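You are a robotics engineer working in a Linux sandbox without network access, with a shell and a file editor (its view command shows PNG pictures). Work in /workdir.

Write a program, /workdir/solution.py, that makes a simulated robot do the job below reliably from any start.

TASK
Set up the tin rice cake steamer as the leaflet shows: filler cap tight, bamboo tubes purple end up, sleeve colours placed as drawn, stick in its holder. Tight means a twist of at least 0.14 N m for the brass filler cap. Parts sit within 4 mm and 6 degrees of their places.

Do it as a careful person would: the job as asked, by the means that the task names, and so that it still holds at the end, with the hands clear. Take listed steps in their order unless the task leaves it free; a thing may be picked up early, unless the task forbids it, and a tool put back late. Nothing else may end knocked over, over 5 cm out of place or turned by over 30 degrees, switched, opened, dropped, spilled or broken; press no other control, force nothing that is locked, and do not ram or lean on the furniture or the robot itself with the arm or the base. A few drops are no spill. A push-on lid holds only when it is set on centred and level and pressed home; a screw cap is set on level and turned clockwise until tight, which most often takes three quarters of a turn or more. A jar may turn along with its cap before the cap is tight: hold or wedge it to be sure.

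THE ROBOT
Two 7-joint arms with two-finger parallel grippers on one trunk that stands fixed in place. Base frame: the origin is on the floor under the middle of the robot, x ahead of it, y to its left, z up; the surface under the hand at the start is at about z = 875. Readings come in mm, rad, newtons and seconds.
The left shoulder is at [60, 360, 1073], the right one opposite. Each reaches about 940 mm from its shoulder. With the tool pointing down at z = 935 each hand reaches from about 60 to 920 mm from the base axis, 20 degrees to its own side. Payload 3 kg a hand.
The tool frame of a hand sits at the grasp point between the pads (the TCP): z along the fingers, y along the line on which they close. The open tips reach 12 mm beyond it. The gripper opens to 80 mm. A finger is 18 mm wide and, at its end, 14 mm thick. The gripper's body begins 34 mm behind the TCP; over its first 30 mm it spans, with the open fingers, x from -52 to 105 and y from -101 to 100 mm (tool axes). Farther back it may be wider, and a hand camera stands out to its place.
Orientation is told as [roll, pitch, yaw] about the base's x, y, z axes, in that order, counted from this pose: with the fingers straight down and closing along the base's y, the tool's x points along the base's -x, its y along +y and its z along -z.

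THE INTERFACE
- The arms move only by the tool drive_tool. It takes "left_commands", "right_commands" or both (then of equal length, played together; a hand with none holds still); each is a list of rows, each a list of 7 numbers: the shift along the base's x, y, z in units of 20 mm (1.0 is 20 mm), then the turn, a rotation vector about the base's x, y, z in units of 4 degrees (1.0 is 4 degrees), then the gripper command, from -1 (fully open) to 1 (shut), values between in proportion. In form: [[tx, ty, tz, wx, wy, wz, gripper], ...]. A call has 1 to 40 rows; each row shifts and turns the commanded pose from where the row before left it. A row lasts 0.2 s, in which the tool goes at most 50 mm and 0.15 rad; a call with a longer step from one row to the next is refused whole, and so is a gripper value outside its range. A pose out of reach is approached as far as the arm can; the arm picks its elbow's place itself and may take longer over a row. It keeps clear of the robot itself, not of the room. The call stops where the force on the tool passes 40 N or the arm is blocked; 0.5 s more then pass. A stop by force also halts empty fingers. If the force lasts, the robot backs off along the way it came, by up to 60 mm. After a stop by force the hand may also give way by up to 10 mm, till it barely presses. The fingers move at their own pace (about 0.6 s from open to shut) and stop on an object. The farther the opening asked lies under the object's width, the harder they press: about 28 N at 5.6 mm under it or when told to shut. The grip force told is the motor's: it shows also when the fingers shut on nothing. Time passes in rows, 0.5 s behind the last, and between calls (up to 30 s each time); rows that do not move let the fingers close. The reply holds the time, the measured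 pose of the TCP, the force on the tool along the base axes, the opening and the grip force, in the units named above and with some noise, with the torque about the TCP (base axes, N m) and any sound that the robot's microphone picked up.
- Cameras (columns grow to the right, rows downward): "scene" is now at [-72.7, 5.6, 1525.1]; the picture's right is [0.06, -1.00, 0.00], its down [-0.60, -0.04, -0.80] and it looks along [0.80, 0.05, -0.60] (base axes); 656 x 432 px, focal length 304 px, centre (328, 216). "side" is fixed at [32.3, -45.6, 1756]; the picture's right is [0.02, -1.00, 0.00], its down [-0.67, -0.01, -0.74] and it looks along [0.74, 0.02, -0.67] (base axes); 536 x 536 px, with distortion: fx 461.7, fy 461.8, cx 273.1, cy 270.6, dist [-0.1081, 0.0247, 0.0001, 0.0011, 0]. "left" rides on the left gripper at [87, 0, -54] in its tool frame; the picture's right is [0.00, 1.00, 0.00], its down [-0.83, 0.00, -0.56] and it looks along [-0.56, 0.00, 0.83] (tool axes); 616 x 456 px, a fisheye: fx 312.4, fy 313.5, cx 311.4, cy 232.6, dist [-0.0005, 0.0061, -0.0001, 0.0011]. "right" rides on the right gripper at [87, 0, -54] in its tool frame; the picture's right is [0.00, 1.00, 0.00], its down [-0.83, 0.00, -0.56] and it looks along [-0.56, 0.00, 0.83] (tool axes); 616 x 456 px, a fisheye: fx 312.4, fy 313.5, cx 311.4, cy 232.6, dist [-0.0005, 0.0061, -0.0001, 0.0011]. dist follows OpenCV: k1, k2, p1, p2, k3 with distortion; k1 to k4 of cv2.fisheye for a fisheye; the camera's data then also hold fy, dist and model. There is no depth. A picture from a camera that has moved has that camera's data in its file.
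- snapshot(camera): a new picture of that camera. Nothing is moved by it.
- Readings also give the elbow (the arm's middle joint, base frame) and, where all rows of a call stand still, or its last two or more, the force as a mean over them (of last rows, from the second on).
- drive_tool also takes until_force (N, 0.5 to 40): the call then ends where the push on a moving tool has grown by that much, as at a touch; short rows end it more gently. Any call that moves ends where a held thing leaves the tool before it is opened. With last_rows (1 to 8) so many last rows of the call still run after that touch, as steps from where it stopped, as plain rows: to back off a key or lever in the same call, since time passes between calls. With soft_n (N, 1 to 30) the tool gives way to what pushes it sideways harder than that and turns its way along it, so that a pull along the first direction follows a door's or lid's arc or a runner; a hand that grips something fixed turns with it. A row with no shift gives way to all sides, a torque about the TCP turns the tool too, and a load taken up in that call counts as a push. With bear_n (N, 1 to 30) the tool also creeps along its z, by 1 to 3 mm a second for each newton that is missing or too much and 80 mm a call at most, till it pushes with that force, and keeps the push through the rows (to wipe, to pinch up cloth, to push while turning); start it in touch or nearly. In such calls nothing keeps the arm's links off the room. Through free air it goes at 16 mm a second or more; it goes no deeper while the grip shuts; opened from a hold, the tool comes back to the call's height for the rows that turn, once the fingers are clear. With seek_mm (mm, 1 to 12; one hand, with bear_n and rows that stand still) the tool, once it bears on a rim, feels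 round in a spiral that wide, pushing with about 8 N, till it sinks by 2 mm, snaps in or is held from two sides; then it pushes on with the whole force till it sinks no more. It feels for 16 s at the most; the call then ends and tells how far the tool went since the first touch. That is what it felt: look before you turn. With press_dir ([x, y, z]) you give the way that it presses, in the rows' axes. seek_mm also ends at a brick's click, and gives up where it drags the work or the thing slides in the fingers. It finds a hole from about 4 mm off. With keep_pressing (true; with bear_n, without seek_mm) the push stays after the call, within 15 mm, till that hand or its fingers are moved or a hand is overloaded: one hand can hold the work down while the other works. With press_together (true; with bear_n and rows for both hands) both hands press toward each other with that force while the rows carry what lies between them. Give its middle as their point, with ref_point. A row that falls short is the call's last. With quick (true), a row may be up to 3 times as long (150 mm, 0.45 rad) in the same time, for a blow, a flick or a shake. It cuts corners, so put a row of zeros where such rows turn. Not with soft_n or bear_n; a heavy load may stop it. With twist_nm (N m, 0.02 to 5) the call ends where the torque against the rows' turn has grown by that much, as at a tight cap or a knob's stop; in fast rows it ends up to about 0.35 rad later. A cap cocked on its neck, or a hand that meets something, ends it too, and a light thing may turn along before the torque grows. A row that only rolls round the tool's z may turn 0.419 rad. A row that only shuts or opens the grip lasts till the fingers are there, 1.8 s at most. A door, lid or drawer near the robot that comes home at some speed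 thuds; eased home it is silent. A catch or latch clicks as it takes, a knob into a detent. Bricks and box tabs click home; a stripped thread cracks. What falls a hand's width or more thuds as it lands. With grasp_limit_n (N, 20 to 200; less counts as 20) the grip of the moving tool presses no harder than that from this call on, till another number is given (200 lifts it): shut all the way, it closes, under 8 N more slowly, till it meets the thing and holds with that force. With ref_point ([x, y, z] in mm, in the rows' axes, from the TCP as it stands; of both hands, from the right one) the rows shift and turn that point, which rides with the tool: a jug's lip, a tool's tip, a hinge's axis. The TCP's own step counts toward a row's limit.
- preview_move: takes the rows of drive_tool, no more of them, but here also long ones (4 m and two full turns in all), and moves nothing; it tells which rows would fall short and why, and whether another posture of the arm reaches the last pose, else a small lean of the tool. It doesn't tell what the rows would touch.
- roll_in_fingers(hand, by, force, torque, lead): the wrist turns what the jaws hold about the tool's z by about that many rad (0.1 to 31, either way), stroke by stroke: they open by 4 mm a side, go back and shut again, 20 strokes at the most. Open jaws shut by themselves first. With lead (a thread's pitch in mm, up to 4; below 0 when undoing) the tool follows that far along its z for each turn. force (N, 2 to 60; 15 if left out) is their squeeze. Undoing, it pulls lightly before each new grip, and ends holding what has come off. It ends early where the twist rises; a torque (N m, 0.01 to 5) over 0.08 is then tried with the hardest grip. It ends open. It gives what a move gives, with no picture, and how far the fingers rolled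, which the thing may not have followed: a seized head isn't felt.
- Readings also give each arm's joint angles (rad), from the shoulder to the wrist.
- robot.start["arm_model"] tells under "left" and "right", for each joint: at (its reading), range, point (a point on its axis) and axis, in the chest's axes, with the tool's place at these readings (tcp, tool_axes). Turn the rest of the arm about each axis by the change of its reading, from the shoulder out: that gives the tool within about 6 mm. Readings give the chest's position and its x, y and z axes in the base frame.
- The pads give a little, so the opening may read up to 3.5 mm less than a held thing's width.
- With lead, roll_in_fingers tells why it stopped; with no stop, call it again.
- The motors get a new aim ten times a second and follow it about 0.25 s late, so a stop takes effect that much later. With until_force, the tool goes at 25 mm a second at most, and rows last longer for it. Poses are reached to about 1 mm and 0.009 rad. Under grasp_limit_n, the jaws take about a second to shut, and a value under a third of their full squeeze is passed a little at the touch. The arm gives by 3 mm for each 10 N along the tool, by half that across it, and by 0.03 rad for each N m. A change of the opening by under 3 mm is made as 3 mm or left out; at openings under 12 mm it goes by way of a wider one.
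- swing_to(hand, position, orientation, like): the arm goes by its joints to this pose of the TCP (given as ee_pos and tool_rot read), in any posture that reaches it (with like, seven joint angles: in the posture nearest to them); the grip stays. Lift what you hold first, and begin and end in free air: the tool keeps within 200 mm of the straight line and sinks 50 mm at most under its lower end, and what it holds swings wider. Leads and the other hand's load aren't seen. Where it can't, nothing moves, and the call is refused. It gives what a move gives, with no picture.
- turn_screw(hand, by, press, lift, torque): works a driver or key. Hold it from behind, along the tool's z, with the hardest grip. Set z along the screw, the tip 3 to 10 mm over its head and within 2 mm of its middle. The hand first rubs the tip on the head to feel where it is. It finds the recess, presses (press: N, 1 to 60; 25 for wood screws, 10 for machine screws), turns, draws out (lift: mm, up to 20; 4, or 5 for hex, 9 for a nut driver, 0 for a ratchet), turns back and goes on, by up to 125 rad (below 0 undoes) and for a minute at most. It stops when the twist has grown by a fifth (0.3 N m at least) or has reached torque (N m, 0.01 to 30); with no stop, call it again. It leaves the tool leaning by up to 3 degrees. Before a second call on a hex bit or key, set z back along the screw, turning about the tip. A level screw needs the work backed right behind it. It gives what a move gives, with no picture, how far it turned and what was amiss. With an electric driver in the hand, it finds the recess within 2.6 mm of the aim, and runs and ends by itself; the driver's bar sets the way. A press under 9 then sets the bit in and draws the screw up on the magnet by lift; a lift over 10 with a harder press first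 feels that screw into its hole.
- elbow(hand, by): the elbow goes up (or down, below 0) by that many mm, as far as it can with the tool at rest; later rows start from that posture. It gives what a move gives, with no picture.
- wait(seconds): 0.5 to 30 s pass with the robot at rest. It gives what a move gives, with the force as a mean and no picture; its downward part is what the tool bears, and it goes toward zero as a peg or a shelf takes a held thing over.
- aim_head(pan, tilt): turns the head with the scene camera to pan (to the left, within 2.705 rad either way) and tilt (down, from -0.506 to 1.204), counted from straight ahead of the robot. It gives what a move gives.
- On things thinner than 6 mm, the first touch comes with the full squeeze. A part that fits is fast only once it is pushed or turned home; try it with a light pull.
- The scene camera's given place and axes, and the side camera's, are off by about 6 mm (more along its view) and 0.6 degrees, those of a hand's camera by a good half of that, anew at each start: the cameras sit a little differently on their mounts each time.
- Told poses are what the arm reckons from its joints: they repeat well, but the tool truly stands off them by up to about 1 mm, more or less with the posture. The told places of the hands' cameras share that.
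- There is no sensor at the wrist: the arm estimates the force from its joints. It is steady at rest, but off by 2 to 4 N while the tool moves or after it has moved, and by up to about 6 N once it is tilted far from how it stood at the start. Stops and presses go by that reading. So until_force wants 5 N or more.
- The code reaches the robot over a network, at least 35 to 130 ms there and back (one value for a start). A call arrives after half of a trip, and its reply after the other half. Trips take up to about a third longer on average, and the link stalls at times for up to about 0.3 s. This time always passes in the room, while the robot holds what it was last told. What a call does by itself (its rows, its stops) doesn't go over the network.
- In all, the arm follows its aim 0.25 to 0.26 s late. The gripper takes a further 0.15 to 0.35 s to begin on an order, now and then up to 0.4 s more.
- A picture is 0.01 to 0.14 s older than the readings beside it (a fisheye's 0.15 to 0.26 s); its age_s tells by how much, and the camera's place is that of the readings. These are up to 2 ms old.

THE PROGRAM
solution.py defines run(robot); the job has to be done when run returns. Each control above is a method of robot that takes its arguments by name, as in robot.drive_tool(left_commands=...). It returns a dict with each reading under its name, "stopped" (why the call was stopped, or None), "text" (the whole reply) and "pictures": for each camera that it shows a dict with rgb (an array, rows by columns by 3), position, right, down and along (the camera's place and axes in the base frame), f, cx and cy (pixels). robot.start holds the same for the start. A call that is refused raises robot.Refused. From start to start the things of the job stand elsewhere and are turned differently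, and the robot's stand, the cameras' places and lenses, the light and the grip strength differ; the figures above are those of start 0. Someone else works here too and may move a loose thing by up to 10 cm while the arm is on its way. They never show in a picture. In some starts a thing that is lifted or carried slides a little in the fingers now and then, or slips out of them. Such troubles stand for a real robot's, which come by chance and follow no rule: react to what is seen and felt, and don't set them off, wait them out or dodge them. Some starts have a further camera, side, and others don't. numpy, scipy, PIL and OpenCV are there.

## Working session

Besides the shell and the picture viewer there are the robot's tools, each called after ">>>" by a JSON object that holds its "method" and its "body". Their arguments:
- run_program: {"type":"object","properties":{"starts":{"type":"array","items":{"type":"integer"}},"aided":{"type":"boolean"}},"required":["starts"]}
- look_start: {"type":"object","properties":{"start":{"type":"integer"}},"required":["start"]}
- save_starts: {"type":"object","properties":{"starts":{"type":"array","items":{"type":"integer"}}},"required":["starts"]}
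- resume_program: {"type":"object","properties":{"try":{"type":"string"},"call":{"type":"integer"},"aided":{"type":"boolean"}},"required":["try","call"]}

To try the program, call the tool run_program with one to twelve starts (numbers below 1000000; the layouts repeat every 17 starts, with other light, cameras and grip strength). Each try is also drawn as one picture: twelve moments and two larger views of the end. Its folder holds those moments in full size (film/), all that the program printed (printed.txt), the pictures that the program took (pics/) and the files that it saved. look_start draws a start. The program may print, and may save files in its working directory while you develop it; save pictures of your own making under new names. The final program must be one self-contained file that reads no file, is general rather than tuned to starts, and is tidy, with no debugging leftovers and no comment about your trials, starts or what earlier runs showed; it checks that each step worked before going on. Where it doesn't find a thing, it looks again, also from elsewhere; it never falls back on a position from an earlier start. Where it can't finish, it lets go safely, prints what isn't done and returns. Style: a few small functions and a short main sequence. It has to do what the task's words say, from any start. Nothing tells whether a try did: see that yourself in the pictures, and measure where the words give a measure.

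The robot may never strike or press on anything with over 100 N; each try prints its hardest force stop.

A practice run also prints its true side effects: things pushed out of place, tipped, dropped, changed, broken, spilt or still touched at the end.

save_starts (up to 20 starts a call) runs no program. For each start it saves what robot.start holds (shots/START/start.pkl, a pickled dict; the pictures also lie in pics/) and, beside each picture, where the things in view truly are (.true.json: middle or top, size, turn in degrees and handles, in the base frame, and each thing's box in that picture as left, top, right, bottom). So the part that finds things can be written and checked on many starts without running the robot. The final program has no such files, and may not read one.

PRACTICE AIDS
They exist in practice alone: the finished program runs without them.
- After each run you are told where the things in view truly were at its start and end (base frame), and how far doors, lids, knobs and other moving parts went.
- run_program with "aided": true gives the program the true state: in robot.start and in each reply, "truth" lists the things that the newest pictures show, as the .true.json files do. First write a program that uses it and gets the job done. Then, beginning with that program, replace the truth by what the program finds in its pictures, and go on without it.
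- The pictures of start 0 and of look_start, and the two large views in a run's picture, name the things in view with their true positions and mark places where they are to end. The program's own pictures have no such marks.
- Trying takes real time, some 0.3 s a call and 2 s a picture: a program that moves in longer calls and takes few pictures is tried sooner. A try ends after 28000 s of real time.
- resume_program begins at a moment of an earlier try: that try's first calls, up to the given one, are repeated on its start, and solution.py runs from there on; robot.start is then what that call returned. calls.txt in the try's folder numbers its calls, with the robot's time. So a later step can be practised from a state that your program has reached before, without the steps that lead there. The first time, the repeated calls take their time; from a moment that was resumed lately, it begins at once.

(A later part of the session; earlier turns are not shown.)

>>> {"method": "run_program", "body": {"starts": [2,4,6,8,9,10,11,12,13,15,16,22], "aided": true}}

```text
start 2: the program ran to its end; ended at 699 s after 453 calls; force stops 0; side effects: none; picture: runs/024_start2/film.png
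truly, at the start (base frame, mm): tin steamer boiler middle [662.0, 239.0, 935.0], turned -90.0 degrees; tin nozzle lid middle [688.0, -7.0, 898.0], turned -53.0 degrees; bamboo tube middle [748.0, -157.0, 956.0], turned -88.0 degrees; cloth grip sleeve middle [647.0, -196.0, 916.0], turned -88.0 degrees; bamboo tube middle [750.0, -213.0, 956.0], turned -88.0 degrees; cloth grip sleeve middle [649.0, -260.0, 916.0], turned -88.0 degrees; bamboo tube middle [752.0, -269.0, 956.0], turned -88.0 degrees; cloth grip sleeve middle [644.0, -132.0, 916.0], turned -88.0 degrees; push stick middle [752.0, -315.0, 969.0], turned -88.0 degrees; brass filler cap middle [653.0, -314.0, 897.0], turned -88.0 degrees; ice block middle [861.0, 188.0, 896.0], turned -180.0 degrees; steamer parts tray middle [692.0, -125.0, 892.0], turned -88.0 degrees; ice block middle [885.0, 140.0, 896.0], turned -180.0 degrees; ice tub middle [885.0, 165.0, 890.0], turned -180.0 degrees; ice block middle [909.0, 188.0, 896.0], turned -180.0 degrees
truly, at the end (base frame, mm): tin steamer boiler middle [662.0, 238.0, 935.0], turned -91.0 degrees; tin nozzle lid middle [663.0, 238.0, 990.0], turned -91.0 degrees; bamboo tube middle [685.0, 283.0, 1058.0], turned -18.0 degrees; cloth grip sleeve middle [612.0, 238.0, 1042.0], turned -28.0 degrees; bamboo tube middle [683.0, 193.0, 1058.0], turned 22.0 degrees; cloth grip sleeve middle [684.0, 192.0, 1042.0], turned 90.0 degrees; bamboo tube middle [612.0, 239.0, 1058.0], turned 24.0 degrees; cloth grip sleeve middle [685.0, 284.0, 1042.0], turned -167.0 degrees; push stick middle [599.0, 165.0, 986.0], turned -48.0 degrees; brass filler cap middle [717.0, 237.0, 1000.0], turned -24.0 degrees; steamer leaflet middle [682.0, 610.0, 1008.0], turned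 -93.0 degrees; steamer parts tray middle [692.0, -125.0, 892.0], turned -88.0 degrees; drinking glass middle [860.0, -185.0, 918.0], turned -180.0 degrees; calamansi middle [849.0, -457.0, 889.0], turned -101.0 degrees; melamine bowl middle [885.0, 325.0, 903.0], turned -180.0 degrees
truly, parts that move: bowl cabinet left drawer slides from 0 (shut) to 328 (open) mm: 0 at the start, 0 to 0 on the way, 0 at the end; bowl cabinet right drawer slides from 0 (shut) to 328 (open) mm: 0 at the start, 0 to 0 on the way, 0 at the end; ice crusher lid turns from 0 (shut) to 110 (open) degrees: -0 at the start, -0 to -0 on the way, -0 at the end
['SLIP cap lifted left', 'SLIP cap lifted left', "MOVED blue [ 649. -260.  881.] [ 699. -223.  881.] {'name': 'cloth grip sleeve', 'centre': [699.0, -223.0, 916.0], 'size': [41.0, 41.0, 70.0], 'yaw': -78.0, 'tilt': 0, 'foot_top_z': [881.0, 951.0]}"]

start 4: the program ran to its end; ended at 712 s after 421 calls; force stops 0; side effects: none; picture: runs/024_start4/film.png
truly, at the start (base frame, mm): tin steamer boiler middle [670.0, 188.0, 935.0], turned -84.0 degrees; tin nozzle lid middle [688.0, -63.0, 898.0], turned -58.0 degrees; bamboo tube middle [736.0, -217.0, 956.0], turned -93.0 degrees; cloth grip sleeve middle [631.0, -248.0, 916.0], turned -93.0 degrees; bamboo tube middle [733.0, -273.0, 956.0], turned -93.0 degrees; cloth grip sleeve middle [628.0, -312.0, 916.0], turned -93.0 degrees; bamboo tube middle [730.0, -329.0, 956.0], turned -93.0 degrees; cloth grip sleeve middle [634.0, -184.0, 916.0], turned -93.0 degrees; push stick middle [726.0, -375.0, 969.0], turned -93.0 degrees; brass filler cap middle [628.0, -366.0, 897.0], turned -93.0 degrees
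truly, at the end (base frame, mm): tin steamer boiler middle [670.0, 187.0, 935.0], turned -84.0 degrees; tin nozzle lid middle [669.0, 187.0, 990.0], turned -84.0 degrees; bamboo tube middle [685.0, 235.0, 1058.0], turned 38.0 degrees; cloth grip sleeve middle [619.0, 181.0, 1042.0], turned -43.0 degrees; bamboo tube middle [694.0, 144.0, 1058.0], turned 28.0 degrees; cloth grip sleeve middle [694.0, 144.0, 1042.0], turned 107.0 degrees; bamboo tube middle [620.0, 181.0, 1058.0], turned 17.0 degrees; cloth grip sleeve middle [684.0, 235.0, 1042.0], turned -129.0 degrees; push stick middle [617.0, 108.0, 986.0], turned -53.0 degrees; brass filler cap middle [725.0, 192.0, 1000.0], turned -23.0 degrees; steamer leaflet middle [678.0, 578.0, 1008.0], turned -87.0 degrees; steamer parts tray middle [682.0, -181.0, 892.0], turned -93.0 degrees; drinking glass middle [860.0, -235.0, 918.0], turned 180.0 degrees; melamine bowl middle [885.0, 275.0, 903.0], turned 180.0 degrees
truly, parts that move: bowl cabinet left drawer slides from 0 (shut) to 328 (open) mm: 0 at the start, 0 to 0 on the way, 0 at the end; bowl cabinet right drawer slides from 0 (shut) to 328 (open) mm: 0 at the start, 0 to 0 on the way, 0 at the end
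[]

start 6: the program ran to its end; ended at 698 s after 433 calls; force stops 0; side effects: none; picture: runs/024_start6/film.png
truly, at the start (base frame, mm): tin steamer boiler middle [657.0, 251.0, 935.0], turned -91.0 degrees; tin nozzle lid middle [698.0, -5.0, 898.0], turned -59.0 degrees; bamboo tube middle [743.0, -159.0, 956.0], turned -94.0 degrees; cloth grip sleeve middle [637.0, -188.0, 916.0], turned -94.0 degrees; bamboo tube middle [739.0, -215.0, 956.0], turned -94.0 degrees; cloth grip sleeve middle [633.0, -252.0, 916.0], turned -94.0 degrees; bamboo tube middle [735.0, -271.0, 956.0], turned -94.0 degrees; cloth grip sleeve middle [642.0, -124.0, 916.0], turned -94.0 degrees; push stick middle [730.0, -317.0, 969.0], turned -94.0 degrees; brass filler cap middle [632.0, -306.0, 897.0], turned -94.0 degrees; steamer parts tray middle [690.0, -122.0, 892.0], turned -94.0 degrees
truly, at the end (base frame, mm): tin steamer boiler middle [658.0, 252.0, 935.0], turned -92.0 degrees; tin nozzle lid middle [658.0, 251.0, 990.0], turned -92.0 degrees; bamboo tube middle [681.0, 296.0, 1058.0], turned -24.0 degrees; cloth grip sleeve middle [608.0, 253.0, 1042.0], turned -59.0 degrees; bamboo tube middle [677.0, 205.0, 1058.0], turned 18.0 degrees; cloth grip sleeve middle [678.0, 206.0, 1042.0], turned 86.0 degrees; bamboo tube middle [608.0, 253.0, 1058.0], turned 26.0 degrees; cloth grip sleeve middle [680.0, 296.0, 1042.0], turned 167.0 degrees; push stick middle [594.0, 180.0, 986.0], turned -44.0 degrees; brass filler cap middle [713.0, 250.0, 1000.0], turned -34.0 degrees; steamer parts tray middle [690.0, -122.0, 892.0], turned -94.0 degrees; steamer leaflet middle [674.0, 617.0, 1008.0], turned -92.0 degrees; drinking glass middle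 [860.0, -185.0, 918.0], turned 180.0 degrees; calamansi middle [849.0, -458.0, 889.0], turned -101.0 degrees; melamine bowl middle [885.0, 325.0, 903.0], turned 180.0 degrees
truly, parts that move: bowl cabinet left drawer slides from 0 (shut) to 328 (open) mm: 0 at the start, 0 to 0 on the way, 0 at the end; baking cabinet right drawer slides from 0 (shut) to 328 (open) mm: 0 at the start, 0 to 0 on the way, 0 at the end; bowl cabinet right drawer slides from 0 (shut) to 328 (open) mm: 0 at the start, 0 to 0 on the way, 0 at the end; ice crusher lid turns from 0 (shut) to 110 (open) degrees: -0 at the start, -0 to -0 on the way, -0 at the end
['SLIP tube lifted right', "MOVED red [ 637. -188.  881.] [ 632. -118.  881.] {'name': 'cloth grip sleeve', 'centre': [632.0, -118.0, 916.0], 'size': [41.0, 41.0, 70.0], 'yaw': -91.0, 'tilt': 0, 'foot_top_z': [881.0, 951.0]}"]

start 8: the program ran to its end; ended at 723 s after 430 calls; force stops 0; side effects: none; picture: runs/024_start8/film.png
truly, at the start (base frame, mm): tin steamer boiler middle [688.0, 307.0, 935.0], turned -89.0 degrees; tin nozzle lid middle [679.0, 39.0, 898.0], turned -54.0 degrees; bamboo tube middle [738.0, -111.0, 956.0], turned -89.0 degrees; cloth grip sleeve middle [636.0, -149.0, 916.0], turned -89.0 degrees; bamboo tube middle [739.0, -167.0, 956.0], turned -89.0 degrees; cloth grip sleeve middle [637.0, -213.0, 916.0], turned -89.0 degrees; bamboo tube middle [740.0, -223.0, 956.0], turned -89.0 degrees; cloth grip sleeve middle [634.0, -85.0, 916.0], turned -89.0 degrees; push stick middle [740.0, -269.0, 969.0], turned -89.0 degrees; brass filler cap middle [641.0, -267.0, 897.0], turned -89.0 degrees; ice block middle [861.0, 238.0, 896.0], turned 180.0 degrees; steamer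 parts tray middle [682.0, -79.0, 892.0], turned -89.0 degrees; ice block middle [885.0, 190.0, 896.0], turned 180.0 degrees
truly, at the end (base frame, mm): tin steamer boiler middle [688.0, 307.0, 935.0], turned -89.0 degrees; tin nozzle lid middle [687.0, 307.0, 990.0], turned -89.0 degrees; bamboo tube middle [707.0, 353.0, 1058.0], turned 52.0 degrees; cloth grip sleeve middle [636.0, 306.0, 1042.0], turned -50.0 degrees; bamboo tube middle [709.0, 262.0, 1058.0], turned 32.0 degrees; cloth grip sleeve middle [709.0, 262.0, 1042.0], turned 100.0 degrees; bamboo tube middle [637.0, 306.0, 1058.0], turned 31.0 degrees; cloth grip sleeve middle [707.0, 353.0, 1042.0], turned -178.0 degrees; push stick middle [629.0, 234.0, 987.0], turned -49.0 degrees; brass filler cap middle [743.0, 308.0, 1000.0], turned -19.0 degrees; steamer parts tray middle [682.0, -79.0, 892.0], turned -89.0 degrees; steamer leaflet middle [698.0, 658.0, 1008.0], turned -90.0 degrees; calamansi middle [849.0, -408.0, 889.0], turned -101.0 degrees; ice block middle [861.0, 238.0, 896.0], turned 180.0 degrees; calamansi middle [851.0, -449.0, 888.0], turned 180.0 degrees; melamine bowl middle [885.0, 375.0, 903.0], turned 180.0 degrees
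truly, parts that move: bowl cabinet left drawer slides from 0 (shut) to 328 (open) mm: 0 at the start, 0 to 0 on the way, 0 at the end; baking cabinet right drawer slides from 0 (shut) to 328 (open) mm: 0 at the start, 0 to 0 on the way, 0 at the end; bowl cabinet right drawer slides from 0 (shut) to 328 (open) mm: 0 at the start, 0 to 0 on the way, 0 at the end; ice crusher lid turns from 0 (shut) to 110 (open) degrees: -0 at the start, -0 to -0 on the way, -0 at the end
['SLIP red lifted right']

start 9: the program ran to its end; ended at 743 s after 461 calls; force stops 0; side effects: none; picture: runs/024_start9/film.png
truly, at the start (base frame, mm): tin steamer boiler middle [669.0, 194.0, 935.0], turned -94.0 degrees; tin nozzle lid middle [678.0, -62.0, 898.0], turned -56.0 degrees; bamboo tube middle [730.0, -214.0, 956.0], turned -91.0 degrees; cloth grip sleeve middle [627.0, -248.0, 916.0], turned -91.0 degrees; bamboo tube middle [729.0, -270.0, 956.0], turned -91.0 degrees; cloth grip sleeve middle [625.0, -312.0, 916.0], turned -91.0 degrees; bamboo tube middle [728.0, -326.0, 956.0], turned -91.0 degrees; cloth grip sleeve middle [628.0, -184.0, 916.0], turned -91.0 degrees; push stick middle [726.0, -373.0, 969.0], turned -91.0 degrees; brass filler cap middle [627.0, -366.0, 897.0], turned -91.0 degrees; steamer parts tray middle [676.0, -180.0, 892.0], turned -91.0 degrees; ice block middle [861.0, 138.0, 896.0], turned -180.0 degrees; drinking glass middle [860.0, -235.0, 918.0], turned -180.0 degrees
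truly, at the end (base frame, mm): tin steamer boiler middle [669.0, 194.0, 935.0], turned -95.0 degrees; tin nozzle lid middle [669.0, 194.0, 990.0], turned -95.0 degrees; bamboo tube middle [695.0, 237.0, 1058.0], turned -13.0 degrees; cloth grip sleeve middle [621.0, 199.0, 1042.0], turned -52.0 degrees; bamboo tube middle [687.0, 146.0, 1058.0], turned 9.0 degrees; cloth grip sleeve middle [687.0, 146.0, 1042.0], turned 88.0 degrees; bamboo tube middle [620.0, 198.0, 1058.0], turned 15.0 degrees; cloth grip sleeve middle [695.0, 237.0, 1042.0], turned 177.0 degrees; push stick middle [601.0, 125.0, 986.0], turned -51.0 degrees; brass filler cap middle [724.0, 189.0, 1000.0], turned -22.0 degrees; steamer leaflet middle [674.0, 540.0, 1008.0], turned -87.0 degrees; steamer parts tray middle [676.0, -180.0, 892.0], turned -91.0 degrees; drinking glass middle [860.0, -235.0, 918.0], turned -180.0 degrees; melamine bowl middle [885.0, 275.0, 903.0], turned -180.0 degrees
truly, parts that move: bowl cabinet left drawer slides from 0 (shut) to 328 (open) mm: 0 at the start, 0 to 0 on the way, 0 at the end; bowl cabinet right drawer slides from 0 (shut) to 328 (open) mm: 0 at the start, 0 to 0 on the way, 0 at the end; ice crusher lid turns from 0 (shut) to 110 (open) degrees: -0 at the start, -0 to -0 on the way, -0 at the end
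['SLIP tube lifted right', 'SLIP tube lifted left', 'SLIP tube lifted left']

start 10: the program ran to its end; ended at 679 s after 416 calls; force stops 0; side effects: none; picture: runs/024_start10/film.png
truly, at the start (base frame, mm): tin steamer boiler middle [682.0, 203.0, 935.0], turned -95.0 degrees; tin nozzle lid middle [686.0, -53.0, 898.0], turned -57.0 degrees; bamboo tube middle [736.0, -206.0, 956.0], turned -92.0 degrees; cloth grip sleeve middle [632.0, -239.0, 916.0], turned -92.0 degrees; bamboo tube middle [735.0, -262.0, 956.0], turned -92.0 degrees; cloth grip sleeve middle [630.0, -303.0, 916.0], turned -92.0 degrees; bamboo tube middle [733.0, -318.0, 956.0], turned -92.0 degrees; cloth grip sleeve middle [634.0, -175.0, 916.0], turned -92.0 degrees; push stick middle [729.0, -364.0, 969.0], turned -92.0 degrees; brass filler cap middle [632.0, -357.0, 897.0], turned -92.0 degrees; steamer parts tray middle [682.0, -171.0, 892.0], turned -92.0 degrees
truly, at the end (base frame, mm): tin steamer boiler middle [681.0, 203.0, 935.0], turned -96.0 degrees; tin nozzle lid middle [682.0, 203.0, 990.0], turned -95.0 degrees; bamboo tube middle [707.0, 247.0, 1058.0], turned -22.0 degrees; cloth grip sleeve middle [632.0, 208.0, 1042.0], turned -31.0 degrees; bamboo tube middle [699.0, 157.0, 1058.0], turned 18.0 degrees; cloth grip sleeve middle [699.0, 157.0, 1042.0], turned 99.0 degrees; bamboo tube middle [632.0, 207.0, 1058.0], turned 28.0 degrees; cloth grip sleeve middle [708.0, 247.0, 1042.0], turned -175.0 degrees; push stick middle [613.0, 135.0, 986.0], turned -52.0 degrees; brass filler cap middle [736.0, 198.0, 1000.0], turned -22.0 degrees; steamer leaflet middle [678.0, 563.0, 1008.0], turned -86.0 degrees; steamer parts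 tray middle [683.0, -171.0, 892.0], turned -92.0 degrees; drinking glass middle [860.0, -235.0, 918.0], turned -180.0 degrees; melamine bowl middle [885.0, 275.0, 903.0], turned -180.0 degrees
truly, parts that move: bowl cabinet left drawer slides from 0 (shut) to 328 (open) mm: 0 at the start, 0 to 0 on the way, 0 at the end; baking cabinet right drawer slides from 0 (shut) to 328 (open) mm: 0 at the start, 0 to 0 on the way, 0 at the end; bowl cabinet right drawer slides from 0 (shut) to 328 (open) mm: 0 at the start, 0 to 0 on the way, 0 at the end; ice crusher lid turns from 0 (shut) to 110 (open) degrees: -0 at the start, -0 to -0 on the way, -0 at the end
[]

start 11: the program ran to its end; ended at 680 s after 420 calls; force stops 0; side effects: none; picture: runs/024_start11/film.png
truly, at the start (base frame, mm): tin steamer boiler middle [679.0, 196.0, 935.0], turned -96.0 degrees; tin nozzle lid middle [690.0, -62.0, 898.0], turned -55.0 degrees; bamboo tube middle [745.0, -213.0, 956.0], turned -90.0 degrees; cloth grip sleeve middle [642.0, -249.0, 916.0], turned -90.0 degrees; bamboo tube middle [745.0, -269.0, 956.0], turned -90.0 degrees; cloth grip sleeve middle [642.0, -313.0, 916.0], turned -90.0 degrees; bamboo tube middle [745.0, -325.0, 956.0], turned -90.0 degrees; cloth grip sleeve middle [642.0, -185.0, 916.0], turned -90.0 degrees; push stick middle [743.0, -371.0, 969.0], turned -90.0 degrees; brass filler cap middle [645.0, -367.0, 897.0], turned -90.0 degrees; steamer parts tray middle [690.0, -180.0, 892.0], turned -90.0 degrees
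truly, at the end (base frame, mm): tin steamer boiler middle [679.0, 196.0, 935.0], turned -97.0 degrees; tin nozzle lid middle [679.0, 196.0, 990.0], turned -96.0 degrees; bamboo tube middle [705.0, 239.0, 1058.0], turned -20.0 degrees; cloth grip sleeve middle [630.0, 201.0, 1042.0], turned -51.0 degrees; bamboo tube middle [695.0, 149.0, 1058.0], turned 20.0 degrees; cloth grip sleeve middle [694.0, 149.0, 1042.0], turned 89.0 degrees; bamboo tube middle [630.0, 201.0, 1058.0], turned 9.0 degrees; cloth grip sleeve middle [705.0, 240.0, 1042.0], turned -179.0 degrees; push stick middle [610.0, 130.0, 986.0], turned -50.0 degrees; brass filler cap middle [734.0, 190.0, 1000.0], turned -30.0 degrees; steamer leaflet middle [677.0, 545.0, 1008.0], turned -89.0 degrees; steamer parts tray middle [690.0, -180.0, 892.0], turned -90.0 degrees; drinking glass middle [860.0, -235.0, 918.0], turned -180.0 degrees; melamine bowl middle [885.0, 275.0, 903.0], turned -180.0 degrees
truly, parts that move: bowl cabinet left drawer slides from 0 (shut) to 328 (open) mm: 0 at the start, 0 to 0 on the way, 0 at the end; bowl cabinet right drawer slides from 0 (shut) to 328 (open) mm: 0 at the start, 0 to 0 on the way, 0 at the end; ice crusher lid turns from 0 (shut) to 110 (open) degrees: -0 at the start, -0 to -0 on the way, -0 at the end
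[]

start 12: the program ran to its end; ended at 713 s after 442 calls; force stops 0; side effects: none; picture: runs/024_start12/film.png
truly, at the start (base frame, mm): tin steamer boiler middle [665.0, 245.0, 935.0], turned -90.0 degrees; tin nozzle lid middle [690.0, -12.0, 898.0], turned -55.0 degrees; bamboo tube middle [745.0, -163.0, 956.0], turned -90.0 degrees; cloth grip sleeve middle [642.0, -199.0, 916.0], turned -90.0 degrees; bamboo tube middle [745.0, -219.0, 956.0], turned -90.0 degrees; cloth grip sleeve middle [642.0, -263.0, 916.0], turned -90.0 degrees; bamboo tube middle [745.0, -275.0, 956.0], turned -90.0 degrees; cloth grip sleeve middle [642.0, -135.0, 916.0], turned -90.0 degrees; push stick middle [743.0, -321.0, 969.0], turned -90.0 degrees; brass filler cap middle [645.0, -317.0, 897.0], turned -90.0 degrees; ice block middle [861.0, 188.0, 896.0], turned -180.0 degrees; ice block middle [885.0, 140.0, 896.0], turned -180.0 degrees; steamer parts tray middle [690.0, -130.0, 892.0], turned -90.0 degrees; ice tub middle [885.0, 165.0, 890.0], turned -180.0 degrees; ice block middle [909.0, 188.0, 896.0], turned -180.0 degrees; melamine bowl middle [885.0, 325.0, 903.0], turned -180.0 degrees
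truly, at the end (base frame, mm): tin steamer boiler middle [665.0, 245.0, 935.0], turned -89.0 degrees; tin nozzle lid middle [665.0, 245.0, 990.0], turned -89.0 degrees; bamboo tube middle [685.0, 291.0, 1058.0], turned -24.0 degrees; cloth grip sleeve middle [616.0, 244.0, 1042.0], turned -49.0 degrees; bamboo tube middle [687.0, 200.0, 1058.0], turned 11.0 degrees; cloth grip sleeve middle [687.0, 200.0, 1042.0], turned 99.0 degrees; bamboo tube middle [615.0, 244.0, 1058.0], turned 20.0 degrees; cloth grip sleeve middle [686.0, 291.0, 1042.0], turned 174.0 degrees; push stick middle [607.0, 171.0, 987.0], turned -50.0 degrees; brass filler cap middle [720.0, 246.0, 1000.0], turned -29.0 degrees; steamer parts tray middle [690.0, -130.0, 892.0], turned -90.0 degrees; steamer leaflet middle [695.0, 628.0, 1008.0], turned -90.0 degrees; calamansi middle [849.0, -457.0, 889.0], turned -101.0 degrees; drinking glass middle [860.0, -185.0, 918.0], turned -180.0 degrees; melamine bowl middle [885.0, 325.0, 903.0], turned -180.0 degrees
truly, parts that move: bowl cabinet left drawer slides from 0 (shut) to 328 (open) mm: 0 at the start, 0 to 0 on the way, 0 at the end; bowl cabinet right drawer slides from 0 (shut) to 328 (open) mm: 0 at the start, 0 to 0 on the way, 0 at the end; ice crusher lid turns from 0 (shut) to 110 (open) degrees: -0 at the start, -0 to -0 on the way, -0 at the end
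['SLIP tube lifted left', 'SLIP tube lifted left']

start 13: the program ran to its end; ended at 615 s after 366 calls; force stops 0; side effects: none; picture: runs/024_start13/film.png
truly, at the start (base frame, mm): tin steamer boiler middle [659.0, 211.0, 935.0], turned -91.0 degrees; tin nozzle lid middle [681.0, -65.0, 898.0], turned -52.0 degrees; bamboo tube middle [744.0, -212.0, 956.0], turned -87.0 degrees; cloth grip sleeve middle [643.0, -254.0, 916.0], turned -87.0 degrees; bamboo tube middle [747.0, -268.0, 956.0], turned -87.0 degrees; cloth grip sleeve middle [646.0, -318.0, 916.0], turned -87.0 degrees; bamboo tube middle [750.0, -324.0, 956.0], turned -87.0 degrees; cloth grip sleeve middle [639.0, -190.0, 916.0], turned -87.0 degrees; push stick middle [751.0, -371.0, 969.0], turned -87.0 degrees; brass filler cap middle [652.0, -372.0, 897.0], turned -87.0 degrees; steamer parts tray middle [687.0, -182.0, 892.0], turned -87.0 degrees
truly, at the end (base frame, mm): tin steamer boiler middle [659.0, 211.0, 935.0], turned -92.0 degrees; tin nozzle lid middle [660.0, 210.0, 990.0], turned -92.0 degrees; bamboo tube middle [683.0, 254.0, 1058.0], turned -17.0 degrees; cloth grip sleeve middle [643.0, -163.0, 916.0], turned -88.0 degrees; bamboo tube middle [680.0, 164.0, 1058.0], turned 23.0 degrees; cloth grip sleeve middle [680.0, 165.0, 1042.0], turned 93.0 degrees; bamboo tube middle [610.0, 213.0, 1058.0], turned 13.0 degrees; cloth grip sleeve middle [684.0, 254.0, 1042.0], turned 173.0 degrees; push stick middle [752.0, -370.0, 968.0], turned -87.0 degrees; brass filler cap middle [714.0, 209.0, 1000.0], turned -38.0 degrees; steamer parts tray middle [687.0, -182.0, 892.0], turned -87.0 degrees; garlic clove middle [890.0, -60.0,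 882.0], turned -90.0 degrees; garlic clove middle [890.0, -100.0, 882.0], turned -50.0 degrees; garlic clove middle [890.0, -140.0, 882.0], turned -10.0 degrees; ice block middle [885.0, 90.0, 896.0], turned -180.0 degrees; ice block middle [861.0, 138.0, 896.0], turned -180.0 degrees
truly, parts that move: bowl cabinet left drawer slides from 0 (shut) to 328 (open) mm: 0 at the start, 0 to 0 on the way, 0 at the end; bowl cabinet right drawer slides from 0 (shut) to 328 (open) mm: 0 at the start, 0 to 0 on the way, 0 at the end; ice crusher lid turns from 0 (shut) to 110 (open) degrees: -0 at the start, -0 to -0 on the way, -0 at the end
['!! clock: 609.8', 'SLIP red relay right', 'LOST red']

start 15: the program ran to its end; ended at 711 s after 432 calls; force stops 0; side effects: none; picture: runs/024_start15/film.png
truly, at the start (base frame, mm): tin steamer boiler middle [667.0, 195.0, 935.0], turned -94.0 degrees; tin nozzle lid middle [695.0, -56.0, 898.0], turned -54.0 degrees; bamboo tube middle [754.0, -206.0, 956.0], turned -89.0 degrees; cloth grip sleeve middle [652.0, -244.0, 916.0], turned -89.0 degrees; bamboo tube middle [756.0, -262.0, 956.0], turned -89.0 degrees; cloth grip sleeve middle [654.0, -308.0, 916.0], turned -89.0 degrees; bamboo tube middle [757.0, -318.0, 956.0], turned -89.0 degrees; cloth grip sleeve middle [651.0, -180.0, 916.0], turned -89.0 degrees; push stick middle [756.0, -364.0, 969.0], turned -89.0 degrees; brass filler cap middle [658.0, -362.0, 897.0], turned -89.0 degrees; steamer parts tray middle [698.0, -174.0, 892.0], turned -89.0 degrees
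truly, at the end (base frame, mm): tin steamer boiler middle [667.0, 194.0, 935.0], turned -94.0 degrees; tin nozzle lid middle [667.0, 194.0, 990.0], turned -94.0 degrees; bamboo tube middle [691.0, 238.0, 1058.0], turned -18.0 degrees; cloth grip sleeve middle [618.0, 197.0, 1042.0], turned -49.0 degrees; bamboo tube middle [685.0, 147.0, 1058.0], turned 21.0 degrees; cloth grip sleeve middle [685.0, 146.0, 1042.0], turned 91.0 degrees; bamboo tube middle [618.0, 197.0, 1058.0], turned 11.0 degrees; cloth grip sleeve middle [692.0, 238.0, 1042.0], turned -177.0 degrees; push stick middle [600.0, 125.0, 986.0], turned -48.0 degrees; brass filler cap middle [721.0, 190.0, 1000.0], turned 151.0 degrees; steamer leaflet middle [690.0, 568.0, 1008.0], turned -88.0 degrees; steamer parts tray middle [698.0, -174.0, 892.0], turned -89.0 degrees; drinking glass middle [860.0, -235.0, 918.0], turned 180.0 degrees; melamine bowl middle [885.0, 275.0, 903.0], turned 180.0 degrees
truly, parts that move: bowl cabinet left drawer slides from 0 (shut) to 328 (open) mm: 0 at the start, 0 to 0 on the way, 0 at the end; bowl cabinet right drawer slides from 0 (shut) to 328 (open) mm: 0 at the start, 0 to 0 on the way, 0 at the end; ice crusher lid turns from 0 (shut) to 110 (open) degrees: -0 at the start, -0 to -0 on the way, -0 at the end
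[]

start 16: the program ran to its end; ended at 358 s after 215 calls; force stops 0; side effects: none; picture: runs/024_start16/film.png
truly, at the start (base frame, mm): tin steamer boiler middle [703.0, 235.0, 935.0], turned -87.0 degrees; tin nozzle lid middle [690.0, -12.0, 898.0], turned -55.0 degrees; bamboo tube middle [745.0, -163.0, 956.0], turned -90.0 degrees; cloth grip sleeve middle [642.0, -199.0, 916.0], turned -90.0 degrees; bamboo tube middle [745.0, -219.0, 956.0], turned -90.0 degrees; cloth grip sleeve middle [642.0, -263.0, 916.0], turned -90.0 degrees; bamboo tube middle [745.0, -275.0, 956.0], turned -90.0 degrees; cloth grip sleeve middle [642.0, -135.0, 916.0], turned -90.0 degrees; push stick middle [743.0, -322.0, 969.0], turned -90.0 degrees; brass filler cap middle [645.0, -317.0, 897.0], turned -90.0 degrees; steamer parts tray middle [690.0, -130.0, 892.0], turned -90.0 degrees; drinking glass middle [860.0, -185.0, 918.0], turned 180.0 degrees; calamansi middle [849.0, -458.0, 889.0], turned -101.0 degrees; calamansi middle [851.0, -499.0, 888.0], turned 180.0 degrees
truly, at the end (base frame, mm): tin steamer boiler middle [703.0, 235.0, 935.0], turned -88.0 degrees; tin nozzle lid middle [703.0, 235.0, 990.0], turned -87.0 degrees; bamboo tube middle [721.0, 281.0, 1058.0], turned 40.0 degrees; cloth grip sleeve middle [642.0, -199.0, 916.0], turned -90.0 degrees; bamboo tube middle [819.0, 88.0, 890.0], turned -171.0 degrees; cloth grip sleeve middle [642.0, -263.0, 916.0], turned -90.0 degrees; bamboo tube middle [745.0, -275.0, 956.0], turned -90.0 degrees; cloth grip sleeve middle [642.0, -135.0, 916.0], turned -90.0 degrees; push stick middle [745.0, -321.0, 968.0], turned -90.0 degrees; brass filler cap middle [758.0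, 237.0, 1000.0], turned -29.0 degrees; ice block middle [863.0, 188.0, 896.0], turned -179.0 degrees; ice block middle [885.0, 140.0, 896.0], turned -180.0 degrees; ice tub middle [885.0, 165.0, 890.0], turned -180.0 degrees; ice block middle [909.0, 188.0, 896.0], turned -180.0 degrees; melamine bowl middle [885.0, 325.0, 903.0], turned 180.0 degrees; garlic clove middle [890.0, -10.0, 882.0], turned -90.0 degrees
truly, parts that move: bowl cabinet left drawer slides from 0 (shut) to 328 (open) mm: 0 at the start, 0 to 0 on the way, 0 at the end; bowl cabinet right drawer slides from 0 (shut) to 328 (open) mm: 0 at the start, 0 to 0 on the way, 0 at the end; ice crusher lid turns from 0 (shut) to 110 (open) degrees: -0 at the start, -0 to -0 on the way, -0 at the end
['!! clock: 353.6', 'SLIP tube over left', 'LOST tube']

start 22: the program ran to its end; ended at 680 s after 418 calls; force stops 0; side effects: none; picture: runs/024_start22/film.png
truly, at the start (base frame, mm): tin steamer boiler middle [696.0, 241.0, 935.0], turned -87.0 degrees; tin nozzle lid middle [698.0, -4.0, 898.0], turned -59.0 degrees; bamboo tube middle [741.0, -159.0, 956.0], turned -94.0 degrees; cloth grip sleeve middle [635.0, -187.0, 916.0], turned -94.0 degrees; bamboo tube middle [737.0, -215.0, 956.0], turned -94.0 degrees; cloth grip sleeve middle [630.0, -251.0, 916.0], turned -94.0 degrees; bamboo tube middle [732.0, -271.0, 956.0], turned -94.0 degrees; cloth grip sleeve middle [640.0, -123.0, 916.0], turned -94.0 degrees; push stick middle [727.0, -317.0, 969.0], turned -94.0 degrees; brass filler cap middle [629.0, -305.0, 897.0], turned -94.0 degrees; steamer parts tray middle [689.0, -122.0, 892.0], turned -94.0 degrees; drinking glass middle [860.0, -185.0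, 918.0], turned 180.0 degrees; ice block middle [861.0, 188.0, 896.0], turned 180.0 degrees
truly, at the end (base frame, mm): tin steamer boiler middle [695.0, 241.0, 935.0], turned -87.0 degrees; tin nozzle lid middle [695.0, 241.0, 990.0], turned -87.0 degrees; bamboo tube middle [714.0, 287.0, 1058.0], turned 35.0 degrees; cloth grip sleeve middle [646.0, 238.0, 1042.0], turned -85.0 degrees; bamboo tube middle [719.0, 196.0, 1058.0], turned 26.0 degrees; cloth grip sleeve middle [719.0, 196.0, 1042.0], turned 65.0 degrees; bamboo tube middle [646.0, 238.0, 1058.0], turned 25.0 degrees; cloth grip sleeve middle [714.0, 287.0, 1042.0], turned -165.0 degrees; push stick middle [638.0, 164.0, 986.0], turned -55.0 degrees; brass filler cap middle [750.0, 244.0, 1000.0], turned -9.0 degrees; steamer leaflet middle [683.0, 603.0, 1008.0], turned -87.0 degrees; steamer parts tray middle [689.0, -121.0, 892.0], turned -94.0 degrees; drinking glass middle [860.0, -185.0, 918.0], turned 180.0 degrees; calamansi middle [849.0, -458.0, 889.0], turned -101.0 degrees; melamine bowl middle [885.0, 325.0, 903.0], turned 180.0 degrees
truly, parts that move: bowl cabinet left drawer slides from 0 (shut) to 328 (open) mm: 0 at the start, 0 to 0 on the way, 0 at the end; bowl cabinet right drawer slides from 0 (shut) to 328 (open) mm: 0 at the start, 0 to 0 on the way, 0 at the end; ice crusher lid turns from 0 (shut) to 110 (open) degrees: -0 at the start, -0 to -0 on the way, -0 at the end
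[]
```

```bash
cd /workdir; ls dev runs | head -100; cat dev/base.py
```

```text
dev:
__pycache__
a1.py
base.py
clear.py
e1.py
e2.py
e3.py
e4.py
e5.py
e6.py
e7.py
e8.py
geo.py
lg.py
meas.py
mont.py
py
t1.py
tr.py

runs:
002_start2
003_start0
004_start5
005_start5
006_start5
007_start5
008_start5
009_start5
010_start5
011_start5
012_start5
013_start5
014_start5
015_start0
015_start14
016_start0
016_start14
017_start0
018_start0
019_start0
020_start0
021_start1
021_start14
021_start2
021_start3
021_start4
021_start6
021_start7
021_start8
022_start1
023_start1
023_start14
023_start6
024_start10
024_start11
024_start12
024_start13
024_start15
024_start16
024_start2
024_start22
024_start4
024_start6
024_start8
024_start9
import numpy as np, cv2, json, pickle, os, time
from scipy.spatial.transform import Rotation as Rot
DOWN=np.diag([-1.,1.,-1.])
def att(yaw=0,lean=0,spin=0):
    return Rot.from_euler('ZYZ',[yaw,-lean,spin],degrees=True).as_matrix()@DOWN
def pol(r,a): return np.array([r*np.cos(np.radians(a)),r*np.sin(np.radians(a)),0])
class Hand:
    def __init__(s,robot,h,a=None):
        s.r=robot; s.h=h; s.last=robot.start; s.grip=-1.; s.a=np.zeros(3) if a is None else np.array(a,float); s.p=s.pos; s.R=s.rot
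    @property
    def pos(s): return np.array(s.last[s.h+'_ee_pos'],float)
    @property
    def rot(s): return Rot.from_euler('xyz',s.last[s.h+'_tool_rot']).as_matrix()@DOWN
    def say(s,tag):
        L=s.last;h=s.h
        print(f"{tag} {h} {s.pos} F{L[h+'_ft_force']} T{L[h+'_wrist_torque']} w{L[h+'_width']} g{L[h+'_grasp_force']} t{L['clock']}",(L['stopped'] or '')[:70],{k:v for k,v in L.items() if 'sound' in k or 'heard' in k} or '')
    def drive(s,rows,**k):
        s.last=s.r.drive_tool(**{s.h+'_commands':[[*map(float,r),s.grip] for r in rows]},**k); return s.last
    def sync(s):
        off=False
        if np.linalg.norm(s.pos-s.p)>1.6 or s.last["stopped"]: s.p=s.pos; off=True
        if Rot.from_matrix(s.rot@s.R.T).magnitude()>0.015: s.R=s.rot; off=True
        return off
    def go(s,p,a=None,step=35,turn=7,hold=1,fine=False,**k):
        a=s.a if a is None else np.r_[a,0,0][:3].astype(float)
        p=np.asarray(p,float); d=p-s.p
        e=Rot.from_matrix(s.R@att(*s.a).T).as_rotvec()
        n=max(1,int(np.ceil(max(np.linalg.norm(d)/step,(np.abs(a-s.a).sum()+np.degrees(np.linalg.norm(e)))/turn-0.1))))
        Rs=[Rot.from_rotvec(e*(1-i/n)).as_matrix()@att(*(s.a+(a-s.a)*i/n)) for i in range(n+1)]
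        rows=[[*(d/n/20),*(Rot.from_matrix(B@A.T).as_rotvec(degrees=True)/4)] for A,B in zip(Rs,Rs[1:])]+[[0]*6]*(3 if fine else hold)
        for i in range(0,len(rows),40):
            s.drive(rows[i:i+40],**k)
            if 'out of reach' in s.last['text']: print('SHORT',s.h,p.round(),a,s.last['text'].split('out of reach')[1][30:170].split('\n')[0],s.last[s.h+'_joint angles'])
            if s.last['stopped']: break
        s.a=a; s.p=p; s.R=att(*a)
        s.say(f"go err{(s.pos-p).round(1)} {Rot.from_matrix(s.rot@att(*a).T).as_rotvec(degrees=True).round(2)}")
        if s.sync() and fine: s.go(p)
        return s.last
    def by(s,d,**k): return s.go(s.p+d,**k)
    def jaw(s,w,**k):
        s.grip=float(np.clip(1-w/40,-1,1)); s.drive([[0]*6],**k); s.say(f'jaw {w}')
    def snap(s,cam=None):
        cam=cam or s.h
        s.shot=s.r.snapshot(camera=cam); return s.shot['pictures'][cam]
    def look(s,target,dist,yaw=0,down=56):
        R=att(yaw,56-down)
        cam=np.asarray(target,float)-R@np.array([-.56,0,.828])*dist
        s.go(cam-R@np.array([87,0,-54.]),(yaw,56-down))
        return s.snap()
def truth(reply,name): return sorted([t for t in reply.get('truth',[]) if name in t['name']],key=lambda t:-t['centre'][1])
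def tell(reply,*names):
    for n in names:
        for t in truth(reply,n): print('   TRUE',t['name'],t['centre'],t['yaw'],t['tilt'],t['foot_top_z'])
```

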